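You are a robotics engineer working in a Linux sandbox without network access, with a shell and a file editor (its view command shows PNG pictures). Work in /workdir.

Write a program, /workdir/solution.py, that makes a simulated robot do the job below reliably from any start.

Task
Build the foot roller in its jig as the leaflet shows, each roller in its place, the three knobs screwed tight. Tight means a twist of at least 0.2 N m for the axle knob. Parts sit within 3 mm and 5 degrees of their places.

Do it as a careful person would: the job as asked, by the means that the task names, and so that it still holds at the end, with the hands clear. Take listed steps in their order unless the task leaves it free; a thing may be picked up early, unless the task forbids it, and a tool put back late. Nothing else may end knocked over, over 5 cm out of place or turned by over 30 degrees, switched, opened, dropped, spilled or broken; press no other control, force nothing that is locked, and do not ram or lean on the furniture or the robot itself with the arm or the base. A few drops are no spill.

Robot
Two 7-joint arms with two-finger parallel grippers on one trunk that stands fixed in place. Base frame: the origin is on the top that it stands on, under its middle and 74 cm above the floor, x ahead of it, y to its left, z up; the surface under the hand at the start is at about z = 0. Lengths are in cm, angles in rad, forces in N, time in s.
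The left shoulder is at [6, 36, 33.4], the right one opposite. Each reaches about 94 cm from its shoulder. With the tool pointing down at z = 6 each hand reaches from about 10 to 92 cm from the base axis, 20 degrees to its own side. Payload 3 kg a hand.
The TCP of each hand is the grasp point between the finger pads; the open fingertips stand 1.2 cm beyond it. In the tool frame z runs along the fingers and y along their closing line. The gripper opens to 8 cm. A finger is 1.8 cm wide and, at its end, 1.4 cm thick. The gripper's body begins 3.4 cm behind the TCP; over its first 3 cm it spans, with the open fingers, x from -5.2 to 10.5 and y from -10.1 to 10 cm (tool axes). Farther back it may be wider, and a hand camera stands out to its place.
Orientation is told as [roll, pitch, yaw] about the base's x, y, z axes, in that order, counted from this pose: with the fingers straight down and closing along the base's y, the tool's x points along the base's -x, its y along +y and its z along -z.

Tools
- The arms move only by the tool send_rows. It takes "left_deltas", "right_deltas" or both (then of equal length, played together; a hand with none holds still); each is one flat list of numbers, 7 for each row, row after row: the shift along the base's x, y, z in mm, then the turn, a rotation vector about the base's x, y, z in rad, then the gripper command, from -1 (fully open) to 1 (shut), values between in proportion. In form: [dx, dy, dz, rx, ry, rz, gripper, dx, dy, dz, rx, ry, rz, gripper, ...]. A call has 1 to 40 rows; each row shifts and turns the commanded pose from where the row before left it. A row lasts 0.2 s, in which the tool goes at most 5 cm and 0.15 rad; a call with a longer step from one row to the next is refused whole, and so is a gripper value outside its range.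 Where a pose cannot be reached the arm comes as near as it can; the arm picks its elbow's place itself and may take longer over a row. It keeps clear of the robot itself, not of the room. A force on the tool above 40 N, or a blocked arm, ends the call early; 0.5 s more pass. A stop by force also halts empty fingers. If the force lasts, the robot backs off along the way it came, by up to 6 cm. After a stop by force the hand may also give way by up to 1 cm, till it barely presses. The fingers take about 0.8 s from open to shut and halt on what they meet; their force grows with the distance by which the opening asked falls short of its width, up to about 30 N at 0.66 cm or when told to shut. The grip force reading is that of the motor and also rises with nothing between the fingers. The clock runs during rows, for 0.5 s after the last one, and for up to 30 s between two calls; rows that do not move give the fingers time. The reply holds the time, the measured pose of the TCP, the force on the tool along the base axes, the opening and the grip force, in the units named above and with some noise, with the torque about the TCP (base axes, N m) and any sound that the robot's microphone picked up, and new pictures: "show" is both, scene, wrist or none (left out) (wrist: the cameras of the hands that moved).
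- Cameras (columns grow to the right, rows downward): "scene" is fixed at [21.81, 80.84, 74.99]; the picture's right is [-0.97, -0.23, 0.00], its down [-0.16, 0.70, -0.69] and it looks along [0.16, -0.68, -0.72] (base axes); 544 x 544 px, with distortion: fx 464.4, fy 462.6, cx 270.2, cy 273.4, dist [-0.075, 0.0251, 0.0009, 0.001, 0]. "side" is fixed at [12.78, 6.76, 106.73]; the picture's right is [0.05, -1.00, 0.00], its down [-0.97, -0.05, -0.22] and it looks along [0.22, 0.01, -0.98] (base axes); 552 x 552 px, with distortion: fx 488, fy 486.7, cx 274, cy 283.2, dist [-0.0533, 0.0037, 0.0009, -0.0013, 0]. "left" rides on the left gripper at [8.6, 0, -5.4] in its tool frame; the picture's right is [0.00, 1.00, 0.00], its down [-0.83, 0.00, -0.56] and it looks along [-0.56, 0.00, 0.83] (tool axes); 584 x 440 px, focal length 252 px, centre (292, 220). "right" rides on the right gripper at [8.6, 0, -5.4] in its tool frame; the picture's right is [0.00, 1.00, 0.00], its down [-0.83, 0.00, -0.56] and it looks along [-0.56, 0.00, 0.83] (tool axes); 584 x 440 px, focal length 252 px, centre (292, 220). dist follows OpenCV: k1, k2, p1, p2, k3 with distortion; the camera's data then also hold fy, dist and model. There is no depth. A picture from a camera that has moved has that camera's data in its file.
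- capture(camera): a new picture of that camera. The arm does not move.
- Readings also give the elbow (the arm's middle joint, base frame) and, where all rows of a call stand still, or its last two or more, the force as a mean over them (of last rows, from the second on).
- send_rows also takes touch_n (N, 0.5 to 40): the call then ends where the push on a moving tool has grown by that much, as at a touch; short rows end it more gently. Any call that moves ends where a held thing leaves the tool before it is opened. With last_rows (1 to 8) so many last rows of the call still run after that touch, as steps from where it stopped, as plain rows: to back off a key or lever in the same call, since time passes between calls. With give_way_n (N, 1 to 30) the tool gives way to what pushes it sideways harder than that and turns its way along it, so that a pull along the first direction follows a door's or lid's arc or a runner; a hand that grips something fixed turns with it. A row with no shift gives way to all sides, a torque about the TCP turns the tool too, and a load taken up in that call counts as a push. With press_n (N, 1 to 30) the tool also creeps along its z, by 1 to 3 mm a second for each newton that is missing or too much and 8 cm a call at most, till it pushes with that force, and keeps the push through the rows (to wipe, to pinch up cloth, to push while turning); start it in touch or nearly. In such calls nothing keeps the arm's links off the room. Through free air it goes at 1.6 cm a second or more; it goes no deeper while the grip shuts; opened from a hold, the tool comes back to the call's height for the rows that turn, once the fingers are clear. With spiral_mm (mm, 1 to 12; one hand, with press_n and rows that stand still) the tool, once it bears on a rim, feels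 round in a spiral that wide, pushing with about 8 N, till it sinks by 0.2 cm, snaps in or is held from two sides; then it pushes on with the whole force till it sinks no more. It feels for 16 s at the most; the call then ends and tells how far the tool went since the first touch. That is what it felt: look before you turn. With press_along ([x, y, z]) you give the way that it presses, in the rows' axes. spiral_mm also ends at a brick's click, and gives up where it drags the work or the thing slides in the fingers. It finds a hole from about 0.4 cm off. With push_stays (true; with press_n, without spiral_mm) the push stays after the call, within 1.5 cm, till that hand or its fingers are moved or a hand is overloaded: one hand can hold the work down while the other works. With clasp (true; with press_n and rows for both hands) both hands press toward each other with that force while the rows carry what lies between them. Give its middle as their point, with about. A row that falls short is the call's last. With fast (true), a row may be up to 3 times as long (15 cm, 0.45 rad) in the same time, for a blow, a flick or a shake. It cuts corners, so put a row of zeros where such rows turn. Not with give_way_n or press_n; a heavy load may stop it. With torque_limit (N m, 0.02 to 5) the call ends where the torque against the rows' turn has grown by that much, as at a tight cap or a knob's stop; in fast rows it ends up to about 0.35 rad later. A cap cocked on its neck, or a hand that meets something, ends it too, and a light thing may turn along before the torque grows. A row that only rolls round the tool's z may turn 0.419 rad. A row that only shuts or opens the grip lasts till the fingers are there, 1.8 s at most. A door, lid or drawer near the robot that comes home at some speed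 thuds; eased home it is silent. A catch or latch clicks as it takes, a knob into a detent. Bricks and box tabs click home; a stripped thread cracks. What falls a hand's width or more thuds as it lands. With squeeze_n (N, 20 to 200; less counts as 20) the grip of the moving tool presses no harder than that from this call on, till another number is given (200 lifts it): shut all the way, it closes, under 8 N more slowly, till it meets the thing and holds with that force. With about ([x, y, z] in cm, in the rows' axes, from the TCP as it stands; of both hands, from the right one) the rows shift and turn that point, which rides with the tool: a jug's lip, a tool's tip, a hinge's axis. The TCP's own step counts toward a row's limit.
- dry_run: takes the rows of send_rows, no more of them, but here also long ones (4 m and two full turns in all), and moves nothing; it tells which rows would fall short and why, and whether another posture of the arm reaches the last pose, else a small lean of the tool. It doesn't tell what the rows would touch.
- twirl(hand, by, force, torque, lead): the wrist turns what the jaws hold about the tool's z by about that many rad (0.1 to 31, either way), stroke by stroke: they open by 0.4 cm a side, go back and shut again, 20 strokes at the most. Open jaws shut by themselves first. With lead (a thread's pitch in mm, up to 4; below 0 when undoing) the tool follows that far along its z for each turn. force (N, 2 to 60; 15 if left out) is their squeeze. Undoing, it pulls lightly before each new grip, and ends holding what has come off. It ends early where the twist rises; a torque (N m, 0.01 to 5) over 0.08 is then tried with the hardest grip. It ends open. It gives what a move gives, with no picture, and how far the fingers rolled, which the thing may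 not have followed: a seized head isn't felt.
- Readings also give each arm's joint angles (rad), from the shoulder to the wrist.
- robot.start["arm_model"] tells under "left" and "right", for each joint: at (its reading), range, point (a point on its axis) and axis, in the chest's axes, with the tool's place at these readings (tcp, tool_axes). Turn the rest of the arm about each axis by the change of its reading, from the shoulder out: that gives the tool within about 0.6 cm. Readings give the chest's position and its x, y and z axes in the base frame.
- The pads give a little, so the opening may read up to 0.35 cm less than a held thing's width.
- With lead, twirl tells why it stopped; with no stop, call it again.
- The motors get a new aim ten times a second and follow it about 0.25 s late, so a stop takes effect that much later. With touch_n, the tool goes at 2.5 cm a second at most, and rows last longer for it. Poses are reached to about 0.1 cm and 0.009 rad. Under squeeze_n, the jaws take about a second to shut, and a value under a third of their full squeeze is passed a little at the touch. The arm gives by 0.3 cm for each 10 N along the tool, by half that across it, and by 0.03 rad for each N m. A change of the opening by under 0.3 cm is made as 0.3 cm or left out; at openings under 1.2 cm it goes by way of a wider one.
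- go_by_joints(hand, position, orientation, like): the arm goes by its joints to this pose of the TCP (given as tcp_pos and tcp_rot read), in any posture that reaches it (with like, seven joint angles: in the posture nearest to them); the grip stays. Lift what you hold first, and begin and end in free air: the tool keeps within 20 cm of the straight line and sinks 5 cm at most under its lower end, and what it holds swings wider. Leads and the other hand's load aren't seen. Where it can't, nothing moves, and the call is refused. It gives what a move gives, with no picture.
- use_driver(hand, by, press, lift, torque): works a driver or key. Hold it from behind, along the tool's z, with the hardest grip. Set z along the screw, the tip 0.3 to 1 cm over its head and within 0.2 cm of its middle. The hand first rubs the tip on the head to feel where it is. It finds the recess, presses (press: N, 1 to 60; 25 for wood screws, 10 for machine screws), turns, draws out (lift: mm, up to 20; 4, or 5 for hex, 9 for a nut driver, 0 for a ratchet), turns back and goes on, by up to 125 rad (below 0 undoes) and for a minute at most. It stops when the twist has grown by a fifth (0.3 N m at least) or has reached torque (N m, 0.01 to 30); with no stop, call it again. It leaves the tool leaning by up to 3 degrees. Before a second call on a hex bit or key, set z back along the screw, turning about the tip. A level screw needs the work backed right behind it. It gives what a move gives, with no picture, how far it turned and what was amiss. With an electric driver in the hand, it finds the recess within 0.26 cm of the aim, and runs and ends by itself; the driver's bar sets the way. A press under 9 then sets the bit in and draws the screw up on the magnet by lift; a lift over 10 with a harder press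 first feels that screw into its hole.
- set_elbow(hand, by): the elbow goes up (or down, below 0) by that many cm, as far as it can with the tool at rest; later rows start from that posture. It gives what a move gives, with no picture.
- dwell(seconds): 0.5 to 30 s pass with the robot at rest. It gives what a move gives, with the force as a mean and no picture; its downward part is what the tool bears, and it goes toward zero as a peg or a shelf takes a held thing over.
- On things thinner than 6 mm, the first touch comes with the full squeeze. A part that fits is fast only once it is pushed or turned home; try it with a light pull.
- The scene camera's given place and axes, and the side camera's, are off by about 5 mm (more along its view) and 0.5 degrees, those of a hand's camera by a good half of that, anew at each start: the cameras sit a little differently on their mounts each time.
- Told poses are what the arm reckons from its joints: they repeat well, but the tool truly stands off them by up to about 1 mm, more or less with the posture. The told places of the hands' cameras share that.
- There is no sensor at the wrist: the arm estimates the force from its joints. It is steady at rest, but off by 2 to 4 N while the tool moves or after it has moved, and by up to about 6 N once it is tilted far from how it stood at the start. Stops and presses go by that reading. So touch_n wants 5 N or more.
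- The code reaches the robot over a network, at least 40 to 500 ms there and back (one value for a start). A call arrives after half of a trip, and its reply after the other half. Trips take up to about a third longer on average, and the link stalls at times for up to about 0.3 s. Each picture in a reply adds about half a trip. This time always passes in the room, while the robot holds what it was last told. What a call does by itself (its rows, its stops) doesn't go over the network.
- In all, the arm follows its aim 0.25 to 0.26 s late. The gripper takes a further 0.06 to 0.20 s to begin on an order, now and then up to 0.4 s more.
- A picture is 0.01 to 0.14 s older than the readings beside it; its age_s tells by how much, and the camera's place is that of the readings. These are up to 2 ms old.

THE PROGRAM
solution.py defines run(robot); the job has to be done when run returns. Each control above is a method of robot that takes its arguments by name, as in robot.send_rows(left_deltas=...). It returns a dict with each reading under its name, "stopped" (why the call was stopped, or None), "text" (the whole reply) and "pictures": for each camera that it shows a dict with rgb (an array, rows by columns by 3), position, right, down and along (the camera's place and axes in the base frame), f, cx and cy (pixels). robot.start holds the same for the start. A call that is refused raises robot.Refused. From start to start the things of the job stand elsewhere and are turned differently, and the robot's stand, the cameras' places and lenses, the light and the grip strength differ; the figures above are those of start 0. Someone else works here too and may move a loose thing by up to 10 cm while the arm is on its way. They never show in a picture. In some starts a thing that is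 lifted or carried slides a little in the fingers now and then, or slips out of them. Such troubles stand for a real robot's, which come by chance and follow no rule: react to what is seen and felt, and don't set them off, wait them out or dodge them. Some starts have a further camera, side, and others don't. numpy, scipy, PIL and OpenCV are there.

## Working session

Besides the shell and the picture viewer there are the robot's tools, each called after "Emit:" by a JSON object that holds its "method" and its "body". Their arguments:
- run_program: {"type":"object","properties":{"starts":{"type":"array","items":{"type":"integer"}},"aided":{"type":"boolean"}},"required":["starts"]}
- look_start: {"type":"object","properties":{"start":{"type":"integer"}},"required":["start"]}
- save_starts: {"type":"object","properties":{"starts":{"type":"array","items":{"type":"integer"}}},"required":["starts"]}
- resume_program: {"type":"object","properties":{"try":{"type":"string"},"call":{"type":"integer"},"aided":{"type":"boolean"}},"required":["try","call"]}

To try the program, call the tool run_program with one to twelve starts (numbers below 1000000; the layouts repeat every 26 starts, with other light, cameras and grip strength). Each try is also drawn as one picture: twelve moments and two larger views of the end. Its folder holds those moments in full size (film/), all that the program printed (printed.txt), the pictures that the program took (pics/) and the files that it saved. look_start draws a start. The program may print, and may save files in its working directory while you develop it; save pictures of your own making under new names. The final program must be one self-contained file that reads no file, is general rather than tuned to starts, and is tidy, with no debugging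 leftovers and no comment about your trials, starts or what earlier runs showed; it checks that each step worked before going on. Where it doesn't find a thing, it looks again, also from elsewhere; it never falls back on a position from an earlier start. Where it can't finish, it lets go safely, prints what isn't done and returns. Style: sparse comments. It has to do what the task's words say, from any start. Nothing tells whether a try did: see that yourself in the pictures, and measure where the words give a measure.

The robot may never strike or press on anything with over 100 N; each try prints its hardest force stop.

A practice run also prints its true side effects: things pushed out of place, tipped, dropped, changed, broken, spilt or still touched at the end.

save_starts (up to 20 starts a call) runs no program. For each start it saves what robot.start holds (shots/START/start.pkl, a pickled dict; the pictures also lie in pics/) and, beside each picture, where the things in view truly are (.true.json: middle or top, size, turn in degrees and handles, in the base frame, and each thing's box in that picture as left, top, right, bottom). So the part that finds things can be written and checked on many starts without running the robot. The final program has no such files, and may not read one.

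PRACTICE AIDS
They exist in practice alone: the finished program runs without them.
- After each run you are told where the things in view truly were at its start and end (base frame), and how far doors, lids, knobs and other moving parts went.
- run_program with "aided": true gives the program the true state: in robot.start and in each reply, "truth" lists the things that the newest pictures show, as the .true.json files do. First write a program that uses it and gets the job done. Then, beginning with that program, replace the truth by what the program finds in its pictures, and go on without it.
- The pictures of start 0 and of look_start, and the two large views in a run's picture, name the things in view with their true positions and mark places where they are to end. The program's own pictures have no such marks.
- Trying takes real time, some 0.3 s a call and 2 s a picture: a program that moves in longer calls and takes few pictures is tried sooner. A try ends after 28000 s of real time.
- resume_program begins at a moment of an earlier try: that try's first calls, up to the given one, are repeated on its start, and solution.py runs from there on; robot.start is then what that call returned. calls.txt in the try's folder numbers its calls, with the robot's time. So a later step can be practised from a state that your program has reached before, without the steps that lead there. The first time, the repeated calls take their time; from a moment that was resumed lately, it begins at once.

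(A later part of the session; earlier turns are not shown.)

```bash
cd /workdir && ls && wc -l src/*.py && cat src/h_job.py
```

```text
__pycache__
base.py
cl.py
dat.py
dev.py
e14.py
e20.py
e21.py
e22.py
e23.py
e24.py
e25.py
ed.py
exp1.py
exp2.py
exp3.py
exp4.py
kin0.py
lay.py
lg.sh
mk.sh
mont.py
pics
rl.py
runs
shots
sm.sh
sol.py
solution.py
src
src_023b
src_old
src_old2
start0
t1.py
t10.py
t11.py
t12.py
t13.py
t14.py
t15.py
t16.py
t17.py
t18.py
t19.py
t2.py
t20.py
t21.py
t22.py
t23.py
t24.py
t25.py
t26.py
t27.py
t28.py
t29.py
t3.py
t30.py
t31.py
t32.py
t33.py
t34.py
t35.py
t36.py
t37.py
t38.py
t39.py
t4.py
t40.py
t41.py
t42.py
t43.py
t44.py
t45.py
t5.py
t6.py
t7.py
t8.py
t8b.py
t9.py
v
vis0.py
x0.npy
   76 src/a_head.py
  110 src/b_arm.py
  107 src/c_room.py
  143 src/d_plan.py
   93 src/e_view.py
  265 src/f_find.py
   59 src/f_scene.py
  255 src/g_hand.py
  524 src/h_job.py
 1632 total
TILTS = (0.25, -0.3, 0.45, -0.45, -0.6, 0.65, 0.9, 1.05)
ODD_TILTS = (0.08, -0.08, 0.16, -0.18, 0.35, -0.38, 0.55, -0.52, 0.78)
JIG_VIEWS = ((0, 20), (1, 31), (1, 16), (2, 31), (2, 20), (3, 15))
CELLS = GROUND[::10, ::10].reshape(-1, 3)
TIP_Z, SHOULDER_Z = JIG[2] + AXLE_TOP, JIG[2] + AXLE_SHOULDER

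# A step puts a part of this kind over that axle (-1, 0 or 1), with its foot at that height.
Step = namedtuple("Step", "kind axle height")
STEPS = [Step("axle board", 0, JIG[2]),
         *(Step(kind, axle, JIG[2] + BOARD[2] + layer * ROLLER_H)
           for layer, kinds in enumerate(LAYERS) for axle, kind in zip((-1, 0, 1), kinds)),
         Step("side board", 0, SHOULDER_Z),
         *(Step("knob", axle, SHOULDER_Z + BOARD[2]) for axle in (-1, 0, 1))]
RELEASE_Z = TIP_Z - 5.45
# A knob that is stiff before it has turned this far is not yet down on the board.
LEAST_SCREWING = 8 * np.pi

# How far off its place each part may come down and still go in.
PLAY = {"axle board": 0.12, "side board": 0.08, "knob": 0.055, **dict.fromkeys(ROLLERS, 0.11)}
OFFSETS = np.stack(np.meshgrid(*[np.linspace(-0.7, 0.7, 71)] * 2, 0.0, indexing="ij"), -1)[:, :, 0]


def slot(jig, step):
    return Thing(step.kind, jig.world([step.axle * PITCH, 0, step.height]), jig.yaw)


def tilt_cost(tilt):
    return 4 + 4 * abs(tilt) if tilt else 0.0


class Job:
    def __init__(self, robot):
        self.robot = robot
        self.scene = Scene()
        self.hands = [Hand(robot, name, self.scene) for name in HANDS]
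        for hand, other in (self.hands, self.hands[::-1]):
            hand.pair(other)
        self.scene.widen(self.robot_balls() + [0, 0, 0, 2])
        self.left_to_do = list(STEPS)
        self.setbacks = []
        self.roomy = []
        self.unchecked = None

    def robot_balls(self, loaded=True):
        return np.vstack([MAST_BALLS, *(hand.hull(loaded=loaded) for hand in self.hands)])

    def look(self, hand, at_work=False):
        """A picture from a hand. At work, the held part and the build are not masked."""
        view = View(self.robot.capture(camera=hand.name)["pictures"][hand.name], hand.mount)
        view.cover(self.robot_balls(not at_work), self.scene.screens(not at_work))
        return view

    # Finding things

    def vantages(self, interest):
        """Postures to look from, each with its hand and the cells that it takes in; the most telling first."""
        options = []
        for hand in self.hands:
            nodes, slack = hand.planner.free_nodes(hand.tool_balls(), alone=True)
            places, axes = hand.arm.forward(nodes)
            easy = (slack > 2) & (np.abs(nodes[:, 2]) < 0.1) & (places[:, 1] * np.sign(hand.arm.shoulder[1]) > -3)
            nodes, places, axes = nodes[easy], places[easy], axes[easy]
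            rays = CELLS - (places + axes @ CAMERA_PLACE)[:, None]
            right, down, along = (rays @ (axes @ CAMERA_AXES)).transpose(2, 0, 1)
            reach = np.linalg.norm(rays, axis=2)
            seen = (np.abs(right) < along) & (np.abs(down + along / 4) < along / 2) & (-rays[..., 2] > 0.62 * reach)
            worth = (seen * np.minimum(1, (55 / reach) ** 2)) @ interest / (1 + 0.15 * np.abs(nodes - hand.q).max(1))
            options += [(worth[k], hand, nodes[k], seen[k]) for k in np.argsort(-worth)[:3]]
        return [option[1:] for option in sorted(options, key=lambda option: -option[0])]

    def look_round(self, near=None, count=14):
        """Takes new views of the table into the scene, first round a given place; yields each with its hand."""
        interest = np.exp(-np.hypot((CELLS[:, 0] - 28) / 42, CELLS[:, 1] / 75) ** 6) + 0.02
        if near is not None:
            interest += 30 * np.exp(-(np.linalg.norm(CELLS[:, :2] - near[:2], axis=1) / 14) ** 2)
        for _ in range(count):
            unseen = np.where(self.scene.table[::10, ::10].ravel(), 0.3, 1.0)
            for hand, posture, cells in self.vantages(interest * unseen * (self.scene.wall_distance(CELLS) > -12)):
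                try:
                    hand.travel(posture)
                except Trouble:
                    continue
                view = self.look(hand)
                self.scene.update(view)
                interest[cells] *= np.where(view.shows(CELLS[cells]), 0.15, 0.6)
                yield hand, view
                break

    def missing(self):
        kinds = [step.kind for step in self.left_to_do]
        return {kind for kind in kinds if kinds.count(kind) > len(self.scene.loose(kind))}

    def survey(self):
        views = [View(picture) for picture in self.robot.start["pictures"].values()]
        for view in views:
            view.cover(self.robot_balls())
            self.scene.chart(view)
        for hand in self.hands:
            hand.shift(UP * max(0.0, 37 - hand.place[2]))
        views, takers = [], []
        for hand, view in self.look_round():
            views.append(view)
            takers.append(hand)
            if len(views) > 1 and not self.scene.leaflet:
                self.scene.leaflet = find_leaflet(views, self.scene.table)
                for earlier in views if self.scene.leaflet else ():
                    earlier.cover(solids=self.scene.screens(False))
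                    self.scene.update(earlier)
            if len(views) > 3 and self.scene.jig and not self.missing():
                break
        if not self.scene.jig:
            raise Trouble("the jig is not to be seen")
        self.scene.leaflet = fit_thing(views, self.scene.leaflet, (1.5, 0.8))[0]
        for hand in self.hands:
            self.calibrate(hand)
        for hand, view in zip(takers, views):
            view.remount(hand.mount)
        self.scene.leaflet = fit_thing(views, self.scene.leaflet, (1.5, 0.8))[0]
        if not any(hand.jig for hand in self.hands):
            self.scene.things.remove(self.scene.jig)
            self.scene.jig = None
            raise Trouble("the jig is not where it seemed to be")

    def view_from(self, hand, place, yaw):
        """A picture with the fingers straight down at a place, or as little above it as can be; else None."""
        for extra in (0, 5, 10):
            q, good = hand.arm.inverse([place + UP * extra] * 3, tool_axes(yaw), np.array(SWIVELS[:3]))
            for posture in q[good & (hand.planner.slack(q, hand.tool_balls(), alone=True) > 0)][:1]:
                try:
                    hand.travel(posture)
                except Trouble:
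                    continue
                return self.look(hand, at_work=True)
        return None

    def calibrate(self, hand):
        """Learns how the hand's camera sits, and where this arm has the jig."""
        for rise in (0, 4):
            jig = self.scene.jig
            views = [self.view_from(hand, jig.place + UP * (height + rise), jig.yaw + quarter * np.pi / 2)
                     for quarter, height in JIG_VIEWS]
            views = [view for view in views if view]
            if len(views) < 3:
                continue
            mount, jig, support = fit_mount(views, self.scene.jig)
            if support > 0.4:
                hand.mount, hand.jig = mount, jig
                self.scene.jig.place, self.scene.jig.yaw = jig.place, jig.yaw
                for view in views[1::2]:
                    self.scene.update(view)
                return

    # Taking parts

    def grasp(self, hand, thing, tilt=0.0):
        """The best way for a hand to come at a part, or None."""
        grip = GRIPS[thing.kind]
        count = {"side board": 2, "axle board": 8}.get(thing.kind, 24)
        turns = np.arange(count) * 2 * np.pi / count
        turns = turns[np.abs(wrap(turns, np.pi / 2)) < 0.3] if thing.lies else turns
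        choices = ((0, -2.5, 2.5, -4.5, 4.5), (0, 0.65)) if thing.kind == "side board" else (0, 0)
        turns, shifts, rises = (grid.ravel() for grid in np.meshgrid(turns, *choices))
        axes = np.array([tool_axes(thing.yaw + angle, tilt) for angle in turns])
        places = thing.place + np.outer(shifts, heading(thing.yaw))
        places[:, 2] = np.maximum(grip.height + rises, hand_depth(tilt) + 0.25)
        places += UP * 0.6 * bool(tilt) if thing.kind == "axle board" else -0.5 * axes[:, :, 2] * [1, 1, 0]
        holds = [Hold.of(thing, *pose) for pose in zip(places, axes)]
        costs = tilt_cost(tilt) + np.abs(np.sin(turns)) * (thing.kind in BOARDS) + np.abs(shifts) + 5 * rises
        costs += [30 * hold.release()[0] for hold in holds] + 40 * np.abs(wrap(turns, np.pi / 2)) * thing.lies
        for by, way in self.setbacks:
            if by is hand and thing.covers(way.place, 1.5):
                costs += 1 + 5 * (np.linalg.norm(axes - way.axes, axis=(1, 2)) < 0.7)
        balls = np.vstack([HAND_BALLS, finger_balls(grip.opening)])
        if tilt and thing.kind != "axle board":
            load = holds[0].balls()
            load[:, 3] = np.minimum(load[:, 3] - 0.6, self.scene.distance(thing.middle[None], [thing]) - 1.2)
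            balls = np.vstack([balls, load])
        return hand.planner.approach(places, axes, balls, hand.q, [thing], costs)

    def choose(self, things, tilts=TILTS):
        """The hand, the part and the way of the easiest grasp, or None."""
        options = []
        for tilt in (0.0, *tilts):
            if any(way.cost < tilt_cost(tilt) + 1 for *_, way in options):
                break
            ways = [(hand, thing, self.grasp(hand, thing, tilt)) for thing in things for hand in self.hands if hand.jig]
            options += [option for option in ways if option[2]]
        return min(options, key=lambda option: option[2].cost, default=None)

    def locate(self, hand, thing):
        """Where exactly a part is, seen from just over it; None if it is not there."""
        view = self.look(hand)
        if thing.kind in ROUND and view.steepness(thing.place) > 0.5:
            found, support = fit_round(view, thing, (0.8, 0.4))
        else:
            found, support = fit_thing([view], thing, (0.8, 0.4))
        if found.kind in ROLLERS and not found.lean:
            bore, contrast = find_hole(view, found.place + UP * (ROLLER_H - 0.1), np.eye(3), BORE_R, 0.5)
            if contrast > 0.4:
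                found.place[:2], support = bore[:2], max(support, contrast / 2)
        found.blur = view.blur(found.place)
        return found if support > 0.4 else None

    def take(self, hand, thing, way):
        """Comes at a part, looks at it twice, grips and lifts it. False if it isn't where it was seen."""
        grip, planned = GRIPS[thing.kind], thing
        hand.leave()
        hand.grip(grip.opening)
        self.setbacks.append((hand, way))
        hand.enter(way)
        self.scene.update(self.look(hand))
        thing = next((new for new in self.scene.loose(thing.kind) if new.is_near(planned, 0.6, 0.06)), None)
        if not thing or hand.planner.slack(way.postures, hand.tool_balls(), True, [thing], alone=True).min() < -0.3:
            self.setbacks.pop()
            return False

        hand.line(way.place - 4.8 * way.axes[:, 2])
        found = self.locate(hand, planned)
        if not found or not found.is_near(planned, 1.0, 0.1):
            self.scene.things.remove(thing)
            self.scene.things += [found] if found and found.kind in ROUND else []
            hand.leave()
            self.scene.update(self.look(hand))
            return False
        swing = turn(UP * wrap(found.yaw - planned.yaw, np.pi) * (found.lies or found.kind in BOARDS))
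        place, axes = found.place + swing @ (way.place - planned.place), swing @ way.axes
        hand.line(place - 4.0 * axes[:, 2], axes)
        if not any(hand.line(place, step=1.0, touch_n=force) or np.linalg.norm(hand.place - place) < 0.3
                   for force in (8, 10)):
            raise Trouble(f"the fingers met something on their way to the {thing.kind} part")
        hand.grip(0.0)
        endwise = found.lies and abs(found.axes[:, 2] @ hand.axes[:, 1]) > 0.7
        if not (abs(hand.gap - OUTLINES[found.kind][3]) < 0.35 if endwise else grip.least < hand.gap < grip.most):
            gap = hand.gap
            hand.grip(grip.opening)
            raise Trouble(f"the fingers closed to {gap} cm on the {thing.kind} part")
        if found.kind != "axle board":
            found.yaw += wrap(yaw_of(hand.axes) - found.yaw, np.pi / 2 if found.lies else 2 * np.pi)
        hand.hold = Hold.of(found, hand.place, hand.axes)
        self.scene.things.remove(thing)
        self.setbacks.pop()
        hand.shift(UP * 1.0)
        hand.leave()
        return True

    def free_spots(self, hand, reach):
        """Places with bare table that far round them, well within the hand's reach; the best first."""
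        bare = cv2.distanceTransform(self.scene.table.astype(np.uint8), cv2.DIST_L2, 5) * CELL
        spots, bare = GROUND[::5, ::5].reshape(-1, 3), bare[::5, ::5].ravel()
        along, across, _ = np.abs((spots - self.scene.jig.place) @ self.scene.jig.axes).T
        from_build = outside(along - BOARD[0] / 2, across - BOARD[1] / 2)
        from_arms = [np.linalg.norm((spots - each.arm.shoulder)[:, :2], axis=1) for each in (hand, hand.other)]
        room = np.minimum(self.scene.distance(spots), bare + 2) - reach
        from_walls = self.scene.wall_distance(spots)
        merit = (np.minimum(room, 7) + 0.3 * np.minimum(from_walls, 25)
                 + 0.3 * np.minimum(spots[:, 0], 24) - 0.3 * np.abs(from_arms[0] - 48) - 0.05 * from_build)
        good = (room > 1.5) & (from_build > reach + 8) & (from_arms[1] > reach + 20) & (from_walls > 15)
        chosen = []
        for spot in spots[good][np.argsort(-merit[good])]:
            if all(np.linalg.norm(spot - other) > 5 for other in chosen):
                chosen.append(spot)
                yield spot
            if len(chosen) == 25:
                return

    def set_aside(self, hand):
        """Puts the held part on a free spot, as nearly upright as the hand can, to be taken from straight above."""
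        hold, kind, options = hand.hold, hand.hold.thing.kind, []
        _, tilt, lean = hold.release()
        axes = np.array([tool_axes(yaw, tilt) for yaw in np.arange(12) * np.pi / 6])
        lowest, clear = -(hold.solid() @ axes[0, 2]).min(), hand_depth(tilt) + 0.15
        offsets = UP * (max(lowest, clear) + 1.0) - axes @ hold.solid().mean(0) * [1, 1, 0]
        for spot in self.free_spots(hand, OUTLINES[kind][0] + OUTLINES[kind][2]):
            way = hand.planner.approach(spot + offsets, axes, hand.tool_balls(), hand.q)
            if way:
                along, _, up = (way.axes @ hold.axes).T
                thing = Thing(kind, spot, np.arctan2(up[0], -up[1]) if lean else np.arctan2(along[1], along[0]), lean)
                again = self.choose([thing], TILTS if lean else ())
                options += [(way.cost + again[2].cost, way, thing)] if again else []
                if options and (options[-1][0] < 1.5 or len(options) == (3 if lean else 12)):
                    break
        if not options:
            raise Trouble(f"there is no free spot for the {kind} part")
        _, way, thing = min(options, key=lambda option: option[0])
        hand.enter(way)
        hand.line(way.place - 2.0 * way.axes[:, 2])
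        hand.line(way.place, step=1.0, touch_n=6)
        hand.touch_down(hand.held_place()[2] + max(lowest - 0.6, clear) - hand.place[2], 0.3)
        thing.blur = 1.0
        hand.let_go()
        self.scene.things.append(thing)
        hand.leave()

    def fetch(self, kind):
        """Gives the hand that then holds a part of that kind from straight above."""
        search = None
        for _ in range(24):
            choice = self.choose(self.scene.loose(kind)) or self.choose(self.scene.loose(kind), ODD_TILTS)
            if not choice:
                search = search or self.look_round()
                if not next(search, None):
                    break
            elif self.take(*choice):
                hand = choice[0]
                if hand.axes[2, 2] < -0.999 and not hand.hold.thing.lean:
                    return hand
                self.set_aside(hand)
        raise Trouble(f"no {kind} part is in reach")

    def make_room(self):
        """Moves away the parts that could not be reached once the build stands beside them."""
        scene = self.scene
        for _ in range(4):
            near = [thing for thing in scene.loose("side board", *ROUND) if scene.jig.covers(thing.place, 14)
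                    and not any(thing.is_near(old, 0.7, 0.1) for old in self.roomy)]
            things = scene.things
            scene.things = [scene.jig, *scene.loose("side board", *ROUND), *(slot(scene.jig, step) for step in STEPS)]
            self.roomy += [thing for thing in near if self.choose([thing])]
            scene.things = things
            choice = self.choose([thing for thing in near if thing not in self.roomy])
            if not choice:
                return
            if self.take(*choice):
                self.set_aside(choice[0])

    # Building

    def hold_over(self, hand, goal, height):
        """Brings the held part upright over its place, with its foot at that height."""
        yaw = goal.yaw + np.pi * ((hand.axes @ hand.hold.axes)[:, 0] @ goal.axes[:, 0] < 0)
        hand.line(*hand.hold.tool_pose(goal.place * [1, 1, 0] + UP * height, yaw))

    def lower(self, hand, goal, height, depth, tries):
        """Lowers the held part toward a height until its foot is below depth. False if it keeps landing on a rim.

        Each touch rules out the places round it, and the next is made where the way in most likely is.
        """
        spread = np.linalg.norm(OFFSETS @ hand.axes * [1, 1.4, 0], axis=2)
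        belief = np.exp(-(spread / 0.11) ** 2 / 2) + 0.03 * np.exp(-(spread / 0.3) ** 2 / 2)
        step = 0.5 if goal.kind in ROLLERS else 0.2
        for _ in range(tries):
            level = hand.touch_down(height, step)
            if level < depth:
                return True
            away = np.linalg.norm(OFFSETS - (hand.held_place() - goal.place) * [1, 1, 0], axis=2)
            play = PLAY[goal.kind]
            if goal.kind in ROLLERS and level > (TIP_Z + SHOULDER_Z) / 2:
                play = 0.26
            elif goal.kind in ROLLERS:
                belief[away > 0.36] *= 0.05
            belief[away < play] *= 0.1
            best = OFFSETS.reshape(-1, 3)[cv2.GaussianBlur(belief, (0, 0), 30 * play).argmax()]
            hand.shift(UP * 0.35)
            hand.shift((goal.place + best - hand.aim[0] - hand.aim[1] @ hand.hold.place) * [1, 1, 0])
        return False

    def seat_board(self, hand, goal):
        for _ in range(2):
            hand.hold = fit_hold(self.look(hand, at_work=True), hand.place, hand.axes, hand.hold)
            self.hold_over(hand, goal, (FENCE_TOP if goal.kind == "axle board" else TIP_Z) + 0.7)
            if self.lower(hand, goal, goal.place[2] - 0.5, goal.place[2] + 0.4, 6):
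                return hand.let_go()
            hand.shift(UP * (hand.way.hover[2] - hand.place[2]))
        raise Trouble(f"the {goal.kind} does not go into its place")

    def thread_roller(self, hand, goal):
        self.hold_over(hand, goal, TIP_Z + 1.0)
        if not self.lower(hand, goal, RELEASE_Z, RELEASE_Z + 0.5, 9):
            raise Trouble(f"the {goal.kind} roller does not go onto its axle")
        hand.let_go()

    def seat_knob(self, hand, goal):
        """Feels the top of the stud from off its middle and sets the knob in below that."""
        aside = 0.35 * hand.axes[:, 1]
        for _ in range(3):
            self.hold_over(hand, Thing("knob", goal.place + aside, goal.yaw), TIP_Z + 1.0)
            top, gap = hand.touch_down(TIP_Z - 0.7, 0.2), hand.gap
            hand.shift(UP * 0.35)
            hand.shift(-aside)
            if abs(top - TIP_Z - 0.25) > 0.6 or not self.lower(hand, goal, top - 0.8, top - 0.16, 16):
                break
            # A grip that has changed its width may have slid down the knob instead.
            if abs(hand.gap - gap) < 0.05:
                return
            hand.shift(UP * 0.8)
        raise Trouble("the knob does not go onto its stud")

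    def screw_knob(self, hand, goal):
        self.seat_knob(hand, goal)
        hold, hand.hold = hand.hold, None
        seated, rolled = hand.place[2], 0.0
        for angle in (2.3, *[14.0] * 6):
            reply = hand.twirl(angle)
            rolled += reply["fingers rolled"]
            if "rose to the torque" in reply["text"] and rolled > LEAST_SCREWING:
                return
            if hand.gap < GRIPS["knob"].least or hand.place[2] > seated + 0.18:
                break
            hand.line(goal.place + UP * max(hand.place[2] - goal.place[2], 1.6), hand.way.axes)
        if hand.gap > GRIPS["knob"].least and "still held" in hand.twirl(-min(rolled + 10, 31))["text"]:
            hand.hold, hand.opening, hand.width = hold, 0.0, hand.gap
            raise Trouble("the knob does not take its thread")
        hand.grip(GRIPS["knob"].opening)
        raise Slipped("knob", hand.place)

    def presence(self, hand, goal):
        """Looks across the row at a part's place; yields, from either side, the share of its top that is seen."""
        length, width, rounding, height = OUTLINES[goal.kind]
        beyond = -0.1 if goal.kind == "knob" else 0.65 * width + 0.45 * rounding
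        rim = hand.jig.world([[x, y, JIG[2]] for x in (-10.5, 10.5) for y in (-3, -1, 1, 3)])
        for yaw in sorted(goal.yaw + np.array([-0.5, 0.5]) * np.pi,
                          key=lambda yaw: abs(hand.q[6] - hand.arm.sense * wrap(yaw - yaw_of(hand.axes)) + 0.8)):
            toward = tool_axes(yaw)[:, 0]
            view = self.view_from(hand, goal.place * [1, 1, 0] + 4 * toward + UP * 26, yaw)
            if view:
                spots = [goal.world([x * (length + rounding), 0, height - 0.15]) - (beyond + y) * toward
                         for x in (-0.55, -0.45, 0.45, 0.55) for y in (-0.15, 0, 0.15)]
                blue, green, _ = sample(view.tones, view.project(spots)).T
                grey = np.clip(np.median(sample(view.tones, view.project(rim))[:, 0]), -0.42, -0.26)
                wooden = (blue < grey - 0.13) & (green < 0.18)
                yield np.mean(green > 0.18 if goal.kind == "studded" else ~wooden if goal.kind == "knob" else wooden)

    def fit(self, step):
        hand = self.fetch(step.kind)
        goal = slot(hand.jig, step)
        built = [thing for thing in self.scene.things if thing.built]
        height = {"knob": TIP_Z - 0.3, **dict.fromkeys(ROLLERS, RELEASE_Z)}.get(step.kind, step.height)
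        poses = [hand.hold.tool_pose(goal.place * [1, 1, 0] + UP * height, goal.yaw + swing) for swing in (0, np.pi)]
        way = hand.planner.approach(*map(np.array, zip(*poses)), hand.tool_balls(), hand.q, built)
        if not way:
            raise Trouble(f"the {hand.name} hand can't reach the jig")
        hand.enter(way)
        action = {"knob": self.screw_knob, **dict.fromkeys(BOARDS, self.seat_board)}.get(step.kind, self.thread_roller)
        try:
            action(hand, goal)
            sure = True
        except Slipped:
            # A roller that slips on its axle still gets to its place.
            if step.kind not in ROLLERS:
                raise
            hand.grip(GRIPS[step.kind].opening)
            sure = False
        goal.built = True
        self.scene.things.append(goal)
        self.unchecked = hand, goal, sure

    def check(self):
        """Strikes the last step off the list, unless the part is not seen in its place."""
        hand, goal, present = self.unchecked
        least = 0.1 if present else 0.6
        hand.leave()
        for share in self.presence(hand, goal):
            present = share > least
            if present:
                break
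        self.unchecked = None
        if not present:
            self.scene.things.remove(goal)
            raise Slipped(goal.kind, goal.place)
        self.left_to_do.pop(0)

    def advance(self):
        if not self.unchecked:
            self.fit(self.left_to_do[0])
        self.check()

    def recover(self, trouble=None):
        for hand in self.hands:
            if not hand.hold and hand.opening < 1:
                hand.grip(4.5)
            hand.leave()
            if hand.hold:
                self.set_aside(hand)
        if isinstance(trouble, Slipped):
            for _ in self.look_round(trouble.place, 6):
                if trouble.kind not in self.missing():
                    break

    def attempt(self, action):
        """Tries an action until it works: ten times at most, and five times for the same trouble."""
        troubles = []
        while True:
            try:
                if troubles:
                    self.recover(troubles[-1])
                return action()
            except (Trouble, self.robot.Refused) as trouble:
                troubles.append(trouble)
                if len(troubles) == 10 or sum(str(old) == str(trouble) for old in troubles) == 5:
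                    raise Trouble(str(trouble)) from trouble
                print(f"Trying again: {trouble}.")

    def work(self):
        self.attempt(self.survey)
        while self.left_to_do:
            self.attempt(self.make_room)
            self.attempt(self.advance)

    def withdraw(self):
        for hand in self.hands:
            with suppress(Trouble, self.robot.Refused):
                hand.avoid(np.array([[*self.scene.jig.place + UP * TIP_Z / 2, 17.0]]))

    def stop(self):
        """Puts down what is still held: on a free spot, or else right under the hand."""
        with suppress(Trouble, self.robot.Refused):
            self.recover()
        for hand in self.hands:
            with suppress(Trouble, self.robot.Refused):
                if hand.hold:
                    hand.touch_down(0.0, 0.5)
                    hand.let_go()
                    hand.shift(UP * 8)


def run(robot):
    job = Job(robot)
    try:
        job.work()
        job.withdraw()
        print("The foot roller is built and its three knobs are tight.")
    except Trouble as trouble:
        job.stop()
        print(f"Stopped: {trouble}. Not fitted:", ", ".join(step.kind for step in job.left_to_do))
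```

```bash
cd /workdir && cat src/a_head.py src/b_arm.py src/c_room.py
```

```text
"""Builds the foot roller: axle board into the jig, nine rollers, side board, three knobs."""
from collections import namedtuple
from contextlib import suppress

import cv2
import numpy as np
from scipy.sparse import csr_matrix
from scipy.sparse.csgraph import dijkstra
from scipy.spatial.distance import cdist
from scipy.spatial.transform import Rotation

HANDS = ("left", "right")
UP = np.array([0.0, 0.0, 1.0])
DOWN_POSE = np.diag([-1.0, 1.0, -1.0])

# The leaflet's order: three layers of rollers, each told from one end of the row to the other.
LAYERS = (("fluted", "studded", "fluted"), ("studded", "ridged", "studded"), ("fluted", "studded", "fluted"))
ROLLERS = ("fluted", "studded", "ridged")
BOARDS = ("axle board", "side board")
ROUND = (*ROLLERS, "knob")

# Sizes in cm.
JIG = (22.35, 9.57, 0.8)
FENCE_TOP = 1.7
BOARD = (17.6, 5.2, 1.6)
LEAFLET = (42.0, 19.3, 26.5)
PITCH = 5.73
AXLE_TOP, AXLE_SHOULDER = 15.05, 12.6
ROLLER_R, ROLLER_H, BORE_R = 2.2, 3.6, 0.55
KNOB_R, KNOB_H = 1.35, 1.7


class Trouble(Exception):
    """A step did not work out."""


class Slipped(Trouble):
    """A part has left the fingers."""

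    def __init__(self, kind, place):
        super().__init__(f"the {kind} part slipped out of the fingers")
        self.kind, self.place = kind, place


def heading(angle):
    return np.array([np.cos(angle), np.sin(angle), 0.0])


def wrap(angle, period=2 * np.pi):
    return (angle + period / 2) % period - period / 2


def turn(vector):
    return Rotation.from_rotvec(vector).as_matrix()


def turn_between(axes, goal):
    return Rotation.from_matrix(goal @ axes.T).as_rotvec()


def tool_axes(yaw, tilt=0.0):
    """Fingers down; a tilt above 0 swings them toward the camera's side."""
    return turn(UP * yaw) @ DOWN_POSE @ turn([0.0, tilt, 0.0])


def yaw_of(axes):
    return np.arctan2(-axes[..., 0, 1], axes[..., 1, 1])


def chain(a, b, radius, spacing=None):
    """Balls (x, y, z, radius) along a line."""
    a, b = np.asarray(a, float), np.asarray(b, float)
    count = int(np.ceil(np.linalg.norm(b - a) / (spacing or radius))) + 1
    return np.c_[np.linspace(a, b, count), np.full(count, radius)]


HAND_BALLS = np.vstack([
    chain([0, -7, -7.2], [0, 7, -7.2], 3.3, 3.5),
    chain([0, -8.4, -5.3], [0, 8.4, -5.3], 1.9, 2.4), [[0, -9.3, -4.3, 1.0], [0, 9.3, -4.3, 1.0]],
    chain([-3.8, -4, -4.9], [-3.8, 4, -4.9], 1.7, 2.0),
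    chain([-3.8, -4, -7.3], [-3.8, 4, -7.3], 1.8, 2.7),
    chain([3.5, 0, -9], [6.5, 0, -7.2], 1.1, 2.0),
    [[8.7, -0.6, -5.8, 2.3], [8.7, 0.6, -5.8, 2.3]],
])
MAST_BALLS = np.vstack([chain([0, 0, 11], [-14.5, 0, 83], 2.4, 2.8), chain([-9.5, 0, 9.5], [5.7, 0, 9.5], 2.8),
                        [[0, 0, 3, 5.5], [-13, 0, 90, 5.0], [-9, 0, 95, 8.0]]])
MAST_FOOT = [(-1.9, 0, 0, 8.7, 2.2, 0.5, 11.1), (0, 0, 0, 0, 0, 5.0, 6.5)]


def hand_depth(tilt):
    """How far a tilted hand reaches below its TCP: by a fingertip, its back or the camera."""
    return max(z * np.cos(tilt) - x * np.sin(tilt) for x, z in ((0.9, 1.2), (-0.9, 1.2), (-5.3, -4.5), (9.7, -5.0)))


def finger_balls(gap):
    return np.array([[x, side * (gap / 2 + out), z, radius] for side in (-1, 1) for x, out, z, radius in
                     ((-0.3, 0.7, 0.45, 0.75), (0.3, 0.7, 0.45, 0.75), (0, 1.0, -1.0, 1.05), (0, 1.6, -2.5, 1.25))])


class Arm:
    """Kinematics of one arm and a hull of balls round it, for many postures at a time."""

    def __init__(self, start, hand):
        model, chest = start["arm_model"][hand], np.array(start["chest position"])
        self.hand = hand
        self.at = np.array(model["at"])
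        self.low, self.high = np.array(model["range"]).T
        self.point = np.array(model["point"]) + chest
        self.axis = np.array(model["axis"]) / np.linalg.norm(model["axis"], axis=1)[:, None]
        self.tcp = np.array(model["tcp"]) + chest
        self.axes = Rotation.from_matrix(np.transpose(model["tool_axes"])).as_matrix()
        self.sense = self.axis[0, 2]
        self.shoulder = self.point[0]

        p, a, foot = self.point, self.axis, self.shoulder * [1, 1, 0]
        fore = a[4] * np.sign(a[4] @ (p[4] - p[3]))
        tool, aside = self.axes[:, 2], self.sense * a[5]
        links = (
            (0, chain(foot + UP * 3, foot + UP * 9, 8.5)), (0, chain(foot + [-5, 0, 4], foot + [-9, 0, 3], 9.5)),
            (0, chain(foot + UP * 15, foot + UP * 25, 6.2)),
            (1, chain(p[0] - 6.5 * a[1], p[0] + 6.5 * a[1], 6.3)),
            (2, chain(p[0] + 0.25 * (p[2] - p[0]), p[0] + 0.85 * (p[2] - p[0]), 6.3)),
            (3, chain(p[3] - 5.8 * a[3], p[3] + 5.8 * a[3], 6.0)),
            (4, chain(p[4] - 32 * fore, p[4] - 20 * fore, 6.1)),
            (5, chain(p[4] - 17 * fore + 5 * aside, p[4] - 6 * fore + 8 * aside, 4.0)),
            (5, chain(p[4] - 0.5 * aside, p[4] + 8 * aside, 5.0)),
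            (6, chain(p[6] - 14 * tool, p[6] - 2 * tool, 4.9, 4.0)),
        )
        self.link = np.concatenate([[k] * len(balls) for k, balls in links])
        self.hull = np.vstack([balls for _, balls in links])

    def frames(self, q):
        rot, shift = np.tile(np.eye(3), (len(q), 1, 1)), np.zeros((len(q), 3))
        rots, shifts = [rot], [shift]
        for j in range(7):
            cross, angle = np.cross(np.eye(3), self.axis[j]), (q[:, j] - self.at[j])[:, None, None]
            step = np.eye(3) + np.sin(angle) * cross + (1 - np.cos(angle)) * (cross @ cross)
            shift = shift + np.einsum("nij,nj->ni", rot, self.point[j] - step @ self.point[j])
            rot = rot @ step
            rots.append(rot)
            shifts.append(shift)
        return np.stack(rots, 1), np.stack(shifts, 1)

    def forward(self, q):
        rots, shifts = self.frames(np.atleast_2d(q))
        return rots[:, 7] @ self.tcp + shifts[:, 7], rots[:, 7] @ self.axes

    def inverse(self, places, axes, swivel=0.0, seed=None):
        """Postures for tool poses with the third joint held, and which of them reach their pose."""
        places = np.atleast_2d(places)
        axes = np.broadcast_to(axes, (len(places), 3, 3))
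        if seed is None:
            bearing = np.arctan2(places[:, 1] - self.shoulder[1], places[:, 0] - self.shoulder[0])
            middle = (self.low[6] + self.high[6]) / 2
            q = np.tile([0.0, 0.0, 0.0, 2.3, 0.0, 0.85, 0.0], (len(places), 1))
            q[:, 2] = swivel
            q[:, 0] = self.sense * bearing - swivel
            q[:, 6] = wrap(self.sense * (bearing - yaw_of(axes)) - middle) + middle
        else:
            q = np.array(np.broadcast_to(seed, (len(places), 7)))
        for _ in range(20):
            rots, shifts = self.frames(q)
            tip = rots[:, 7] @ self.tcp + shifts[:, 7]
            twist = Rotation.from_matrix(axes @ (rots[:, 7] @ self.axes).transpose(0, 2, 1)).as_rotvec()
            error = np.c_[(places - tip) / 30, twist]
            if np.abs(error).max() < 1e-4:
                break
            axis = np.einsum("njab,jb->nja", rots[:, :7], self.axis)
            lever = tip[:, None] - np.einsum("njab,jb->nja", rots[:, :7], self.point) - shifts[:, :7]
            jac = np.concatenate([np.cross(axis, lever) / 30, axis], 2)
            jac[:, 2] = 0
            step = (jac @ np.linalg.solve(jac.transpose(0, 2, 1) @ jac + 1e-3 * np.eye(6), error[..., None]))[..., 0]
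            step /= np.maximum(1, np.abs(step).max(1, keepdims=True) / 0.5)
            q = np.clip(q + step, self.low + 0.04, self.high - 0.04)
        return q, np.linalg.norm(error, axis=1) < 3e-3

    def balls(self, q, tool_balls):
        """Centres for each posture, radii and link numbers; the tool's balls are told in its own frame."""
        rots, shifts = self.frames(np.atleast_2d(q))
        link = np.r_[self.link, np.full(len(tool_balls), 7)]
        rest = np.vstack([self.hull[:, :3], self.tcp + tool_balls[:, :3] @ self.axes.T])
        centres = np.concatenate([rest[link == k] @ rots[:, k].transpose(0, 2, 1) + shifts[:, k, None]
                                  for k in range(8)], 1)
        return centres, np.r_[self.hull[:, 3], tool_balls[:, 3]], link


# Half length, half width, rounding and height of each outline.
OUTLINES = {"jig": (JIG[0] / 2, JIG[1] / 2, 0, JIG[2]), "knob": (0, 0, KNOB_R, KNOB_H),
            "leaflet": (LEAFLET[0] / 2, LEAFLET[1], 0, LEAFLET[2]),
            **{kind: (BOARD[0] / 2, BOARD[1] / 2, 0, BOARD[2]) for kind in BOARDS},
            **{kind: (0, 0, ROLLER_R, ROLLER_H) for kind in ROLLERS}}


class Thing:
    """A part or the jig, placed by the spot under its middle. Its own x runs along its length.

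    A part that has fallen over has a lean about that axis.
    """

    def __init__(self, kind, place, yaw=0.0, lean=0.0):
        self.kind, self.place, self.yaw, self.lean = kind, np.array(place, float), yaw, lean
        self.lies = abs(np.sin(lean)) > 0.5
        length, width, rounding, height = OUTLINES[kind]
        self.outline = (length + rounding, height / 2, 0, 2 * (width + rounding)) if self.lies else OUTLINES[kind]
        self.built = False
        self.blur = 0.0

    @property
    def axes(self):
        return Rotation.from_euler("xz", [self.lean, self.yaw]).as_matrix()

    @property
    def middle(self):
        return self.place + UP * self.outline[3] / 2

    def world(self, points):
        """Points that are told from the middle of its foot, in its own axes."""
        return self.middle + (np.asarray(points) - UP * OUTLINES[self.kind][3] / 2) @ self.axes.T

    def covers(self, point, margin=0.0):
        length, width, rounding, _ = self.outline
        along, across, _ = np.abs((point - self.place) @ turn(UP * self.yaw))
        return outside(along - length, across - width) < rounding + margin

    def is_near(self, other, shift, angle):
        if self.lies:
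            aligned = abs(wrap(self.yaw - other.yaw, np.pi if self.kind in ROLLERS else 2 * np.pi)) < 4 * angle
        else:
            aligned = self.kind in ROUND or abs(wrap(self.yaw - other.yaw, np.pi)) < angle
        return aligned and self.lean == other.lean and np.linalg.norm(self.place - other.place) < shift

    def prisms(self, handled=False):
        """Of a part that is being handled, only the outer axles count."""
        (x, y, z), (*outline, height) = self.place, self.outline
        rows = [] if handled else [(x, y, self.yaw, *outline, z + height)]
        if self.kind == "jig" and not handled:
            rows.append((x, y, self.yaw, BOARD[0] / 2 + 1, BOARD[1] / 2 + 1, 0, FENCE_TOP))
        if self.kind == "axle board" and not (handled and self.built):
            axles = self.world([[k * PITCH, 0, AXLE_TOP] for k in (-1, 0, 1) if k or not handled])
            rows += [(x, y, 0, 0, 0, 0.5, top) for x, y, top in axles]
        return rows

    def balls(self):
        """A hull in its own frame."""
        if self.kind in ROLLERS:
            return np.array([[0, 0, 1.2, 2.3], [0, 0, 2.4, 2.3]])
        if self.kind == "knob":
            return np.array([[0, 0, 0.85, 1.5]])
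        hull = [chain([-7.7, y, 0.8], [7.7, y, 0.8], 1.4, 2.0) for y in (-1.4, 1.4)]
        if self.kind == "axle board":
            hull += [chain([x, 0, 3], [x, 0, AXLE_TOP - 0.7], 0.8, 2.0) for x in (-PITCH, PITCH)]
        return np.vstack(hull)


class Room:
    """What the arms have to keep clear of, beside the robot itself."""

    def __init__(self):
        self.things = []
        self.leaflet = None
        self.walls = np.zeros((0, 3))

    def distance(self, points, without=()):
        """From points to the nearest thing. Until the leaflet is found, it may stand anywhere."""
        if self.leaflet is None:
            return points[:, 2] - LEAFLET[2] - 1.5
        width, depth, height = LEAFLET
        x, y, z = ((points - self.leaflet.place) @ self.leaflet.axes).T
        face = np.maximum((z * depth - y * height) / np.hypot(depth, height), np.maximum(y - depth, z - height))
        nearest = outside(np.abs(x) - width / 2 - 0.3, face) - np.clip(0.3 + 0.03 * z, 0.3, 1.0)
        prisms = [row for thing in self.things for row in thing.prisms(thing in without)]
        for x, y, yaw, length, width, rounding, top in prisms + MAST_FOOT:
            near = np.flatnonzero(points[:, 2] < top + 12)
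            along, across, _ = np.abs((points[near] - [x, y, 0]) @ turn(UP * yaw)).T
            gap = outside(outside(along - length, across - width) - rounding, points[near, 2] - top)
            nearest[near] = np.minimum(nearest[near], gap)
        return nearest

    def wall_distance(self, points):
        return np.min(self.walls[:, 2] - points[..., :2] @ self.walls[:, :2].T, axis=-1, initial=99.0)


def outside(a, b):
    """Distance from a corner's solid, given the distances from its two faces."""
    return np.hypot(np.maximum(a, 0), np.maximum(b, 0)) + np.minimum(np.maximum(a, b), 0)


def ball_gaps(centres, radii, others):
    """For each posture, the least gap between its balls and balls that stand still."""
    gaps = cdist(centres.reshape(-1, 3), others[:, :3]) - others[:, 3]
    return (gaps.min(1).reshape(centres.shape[:2]) - radii).min(1)
```

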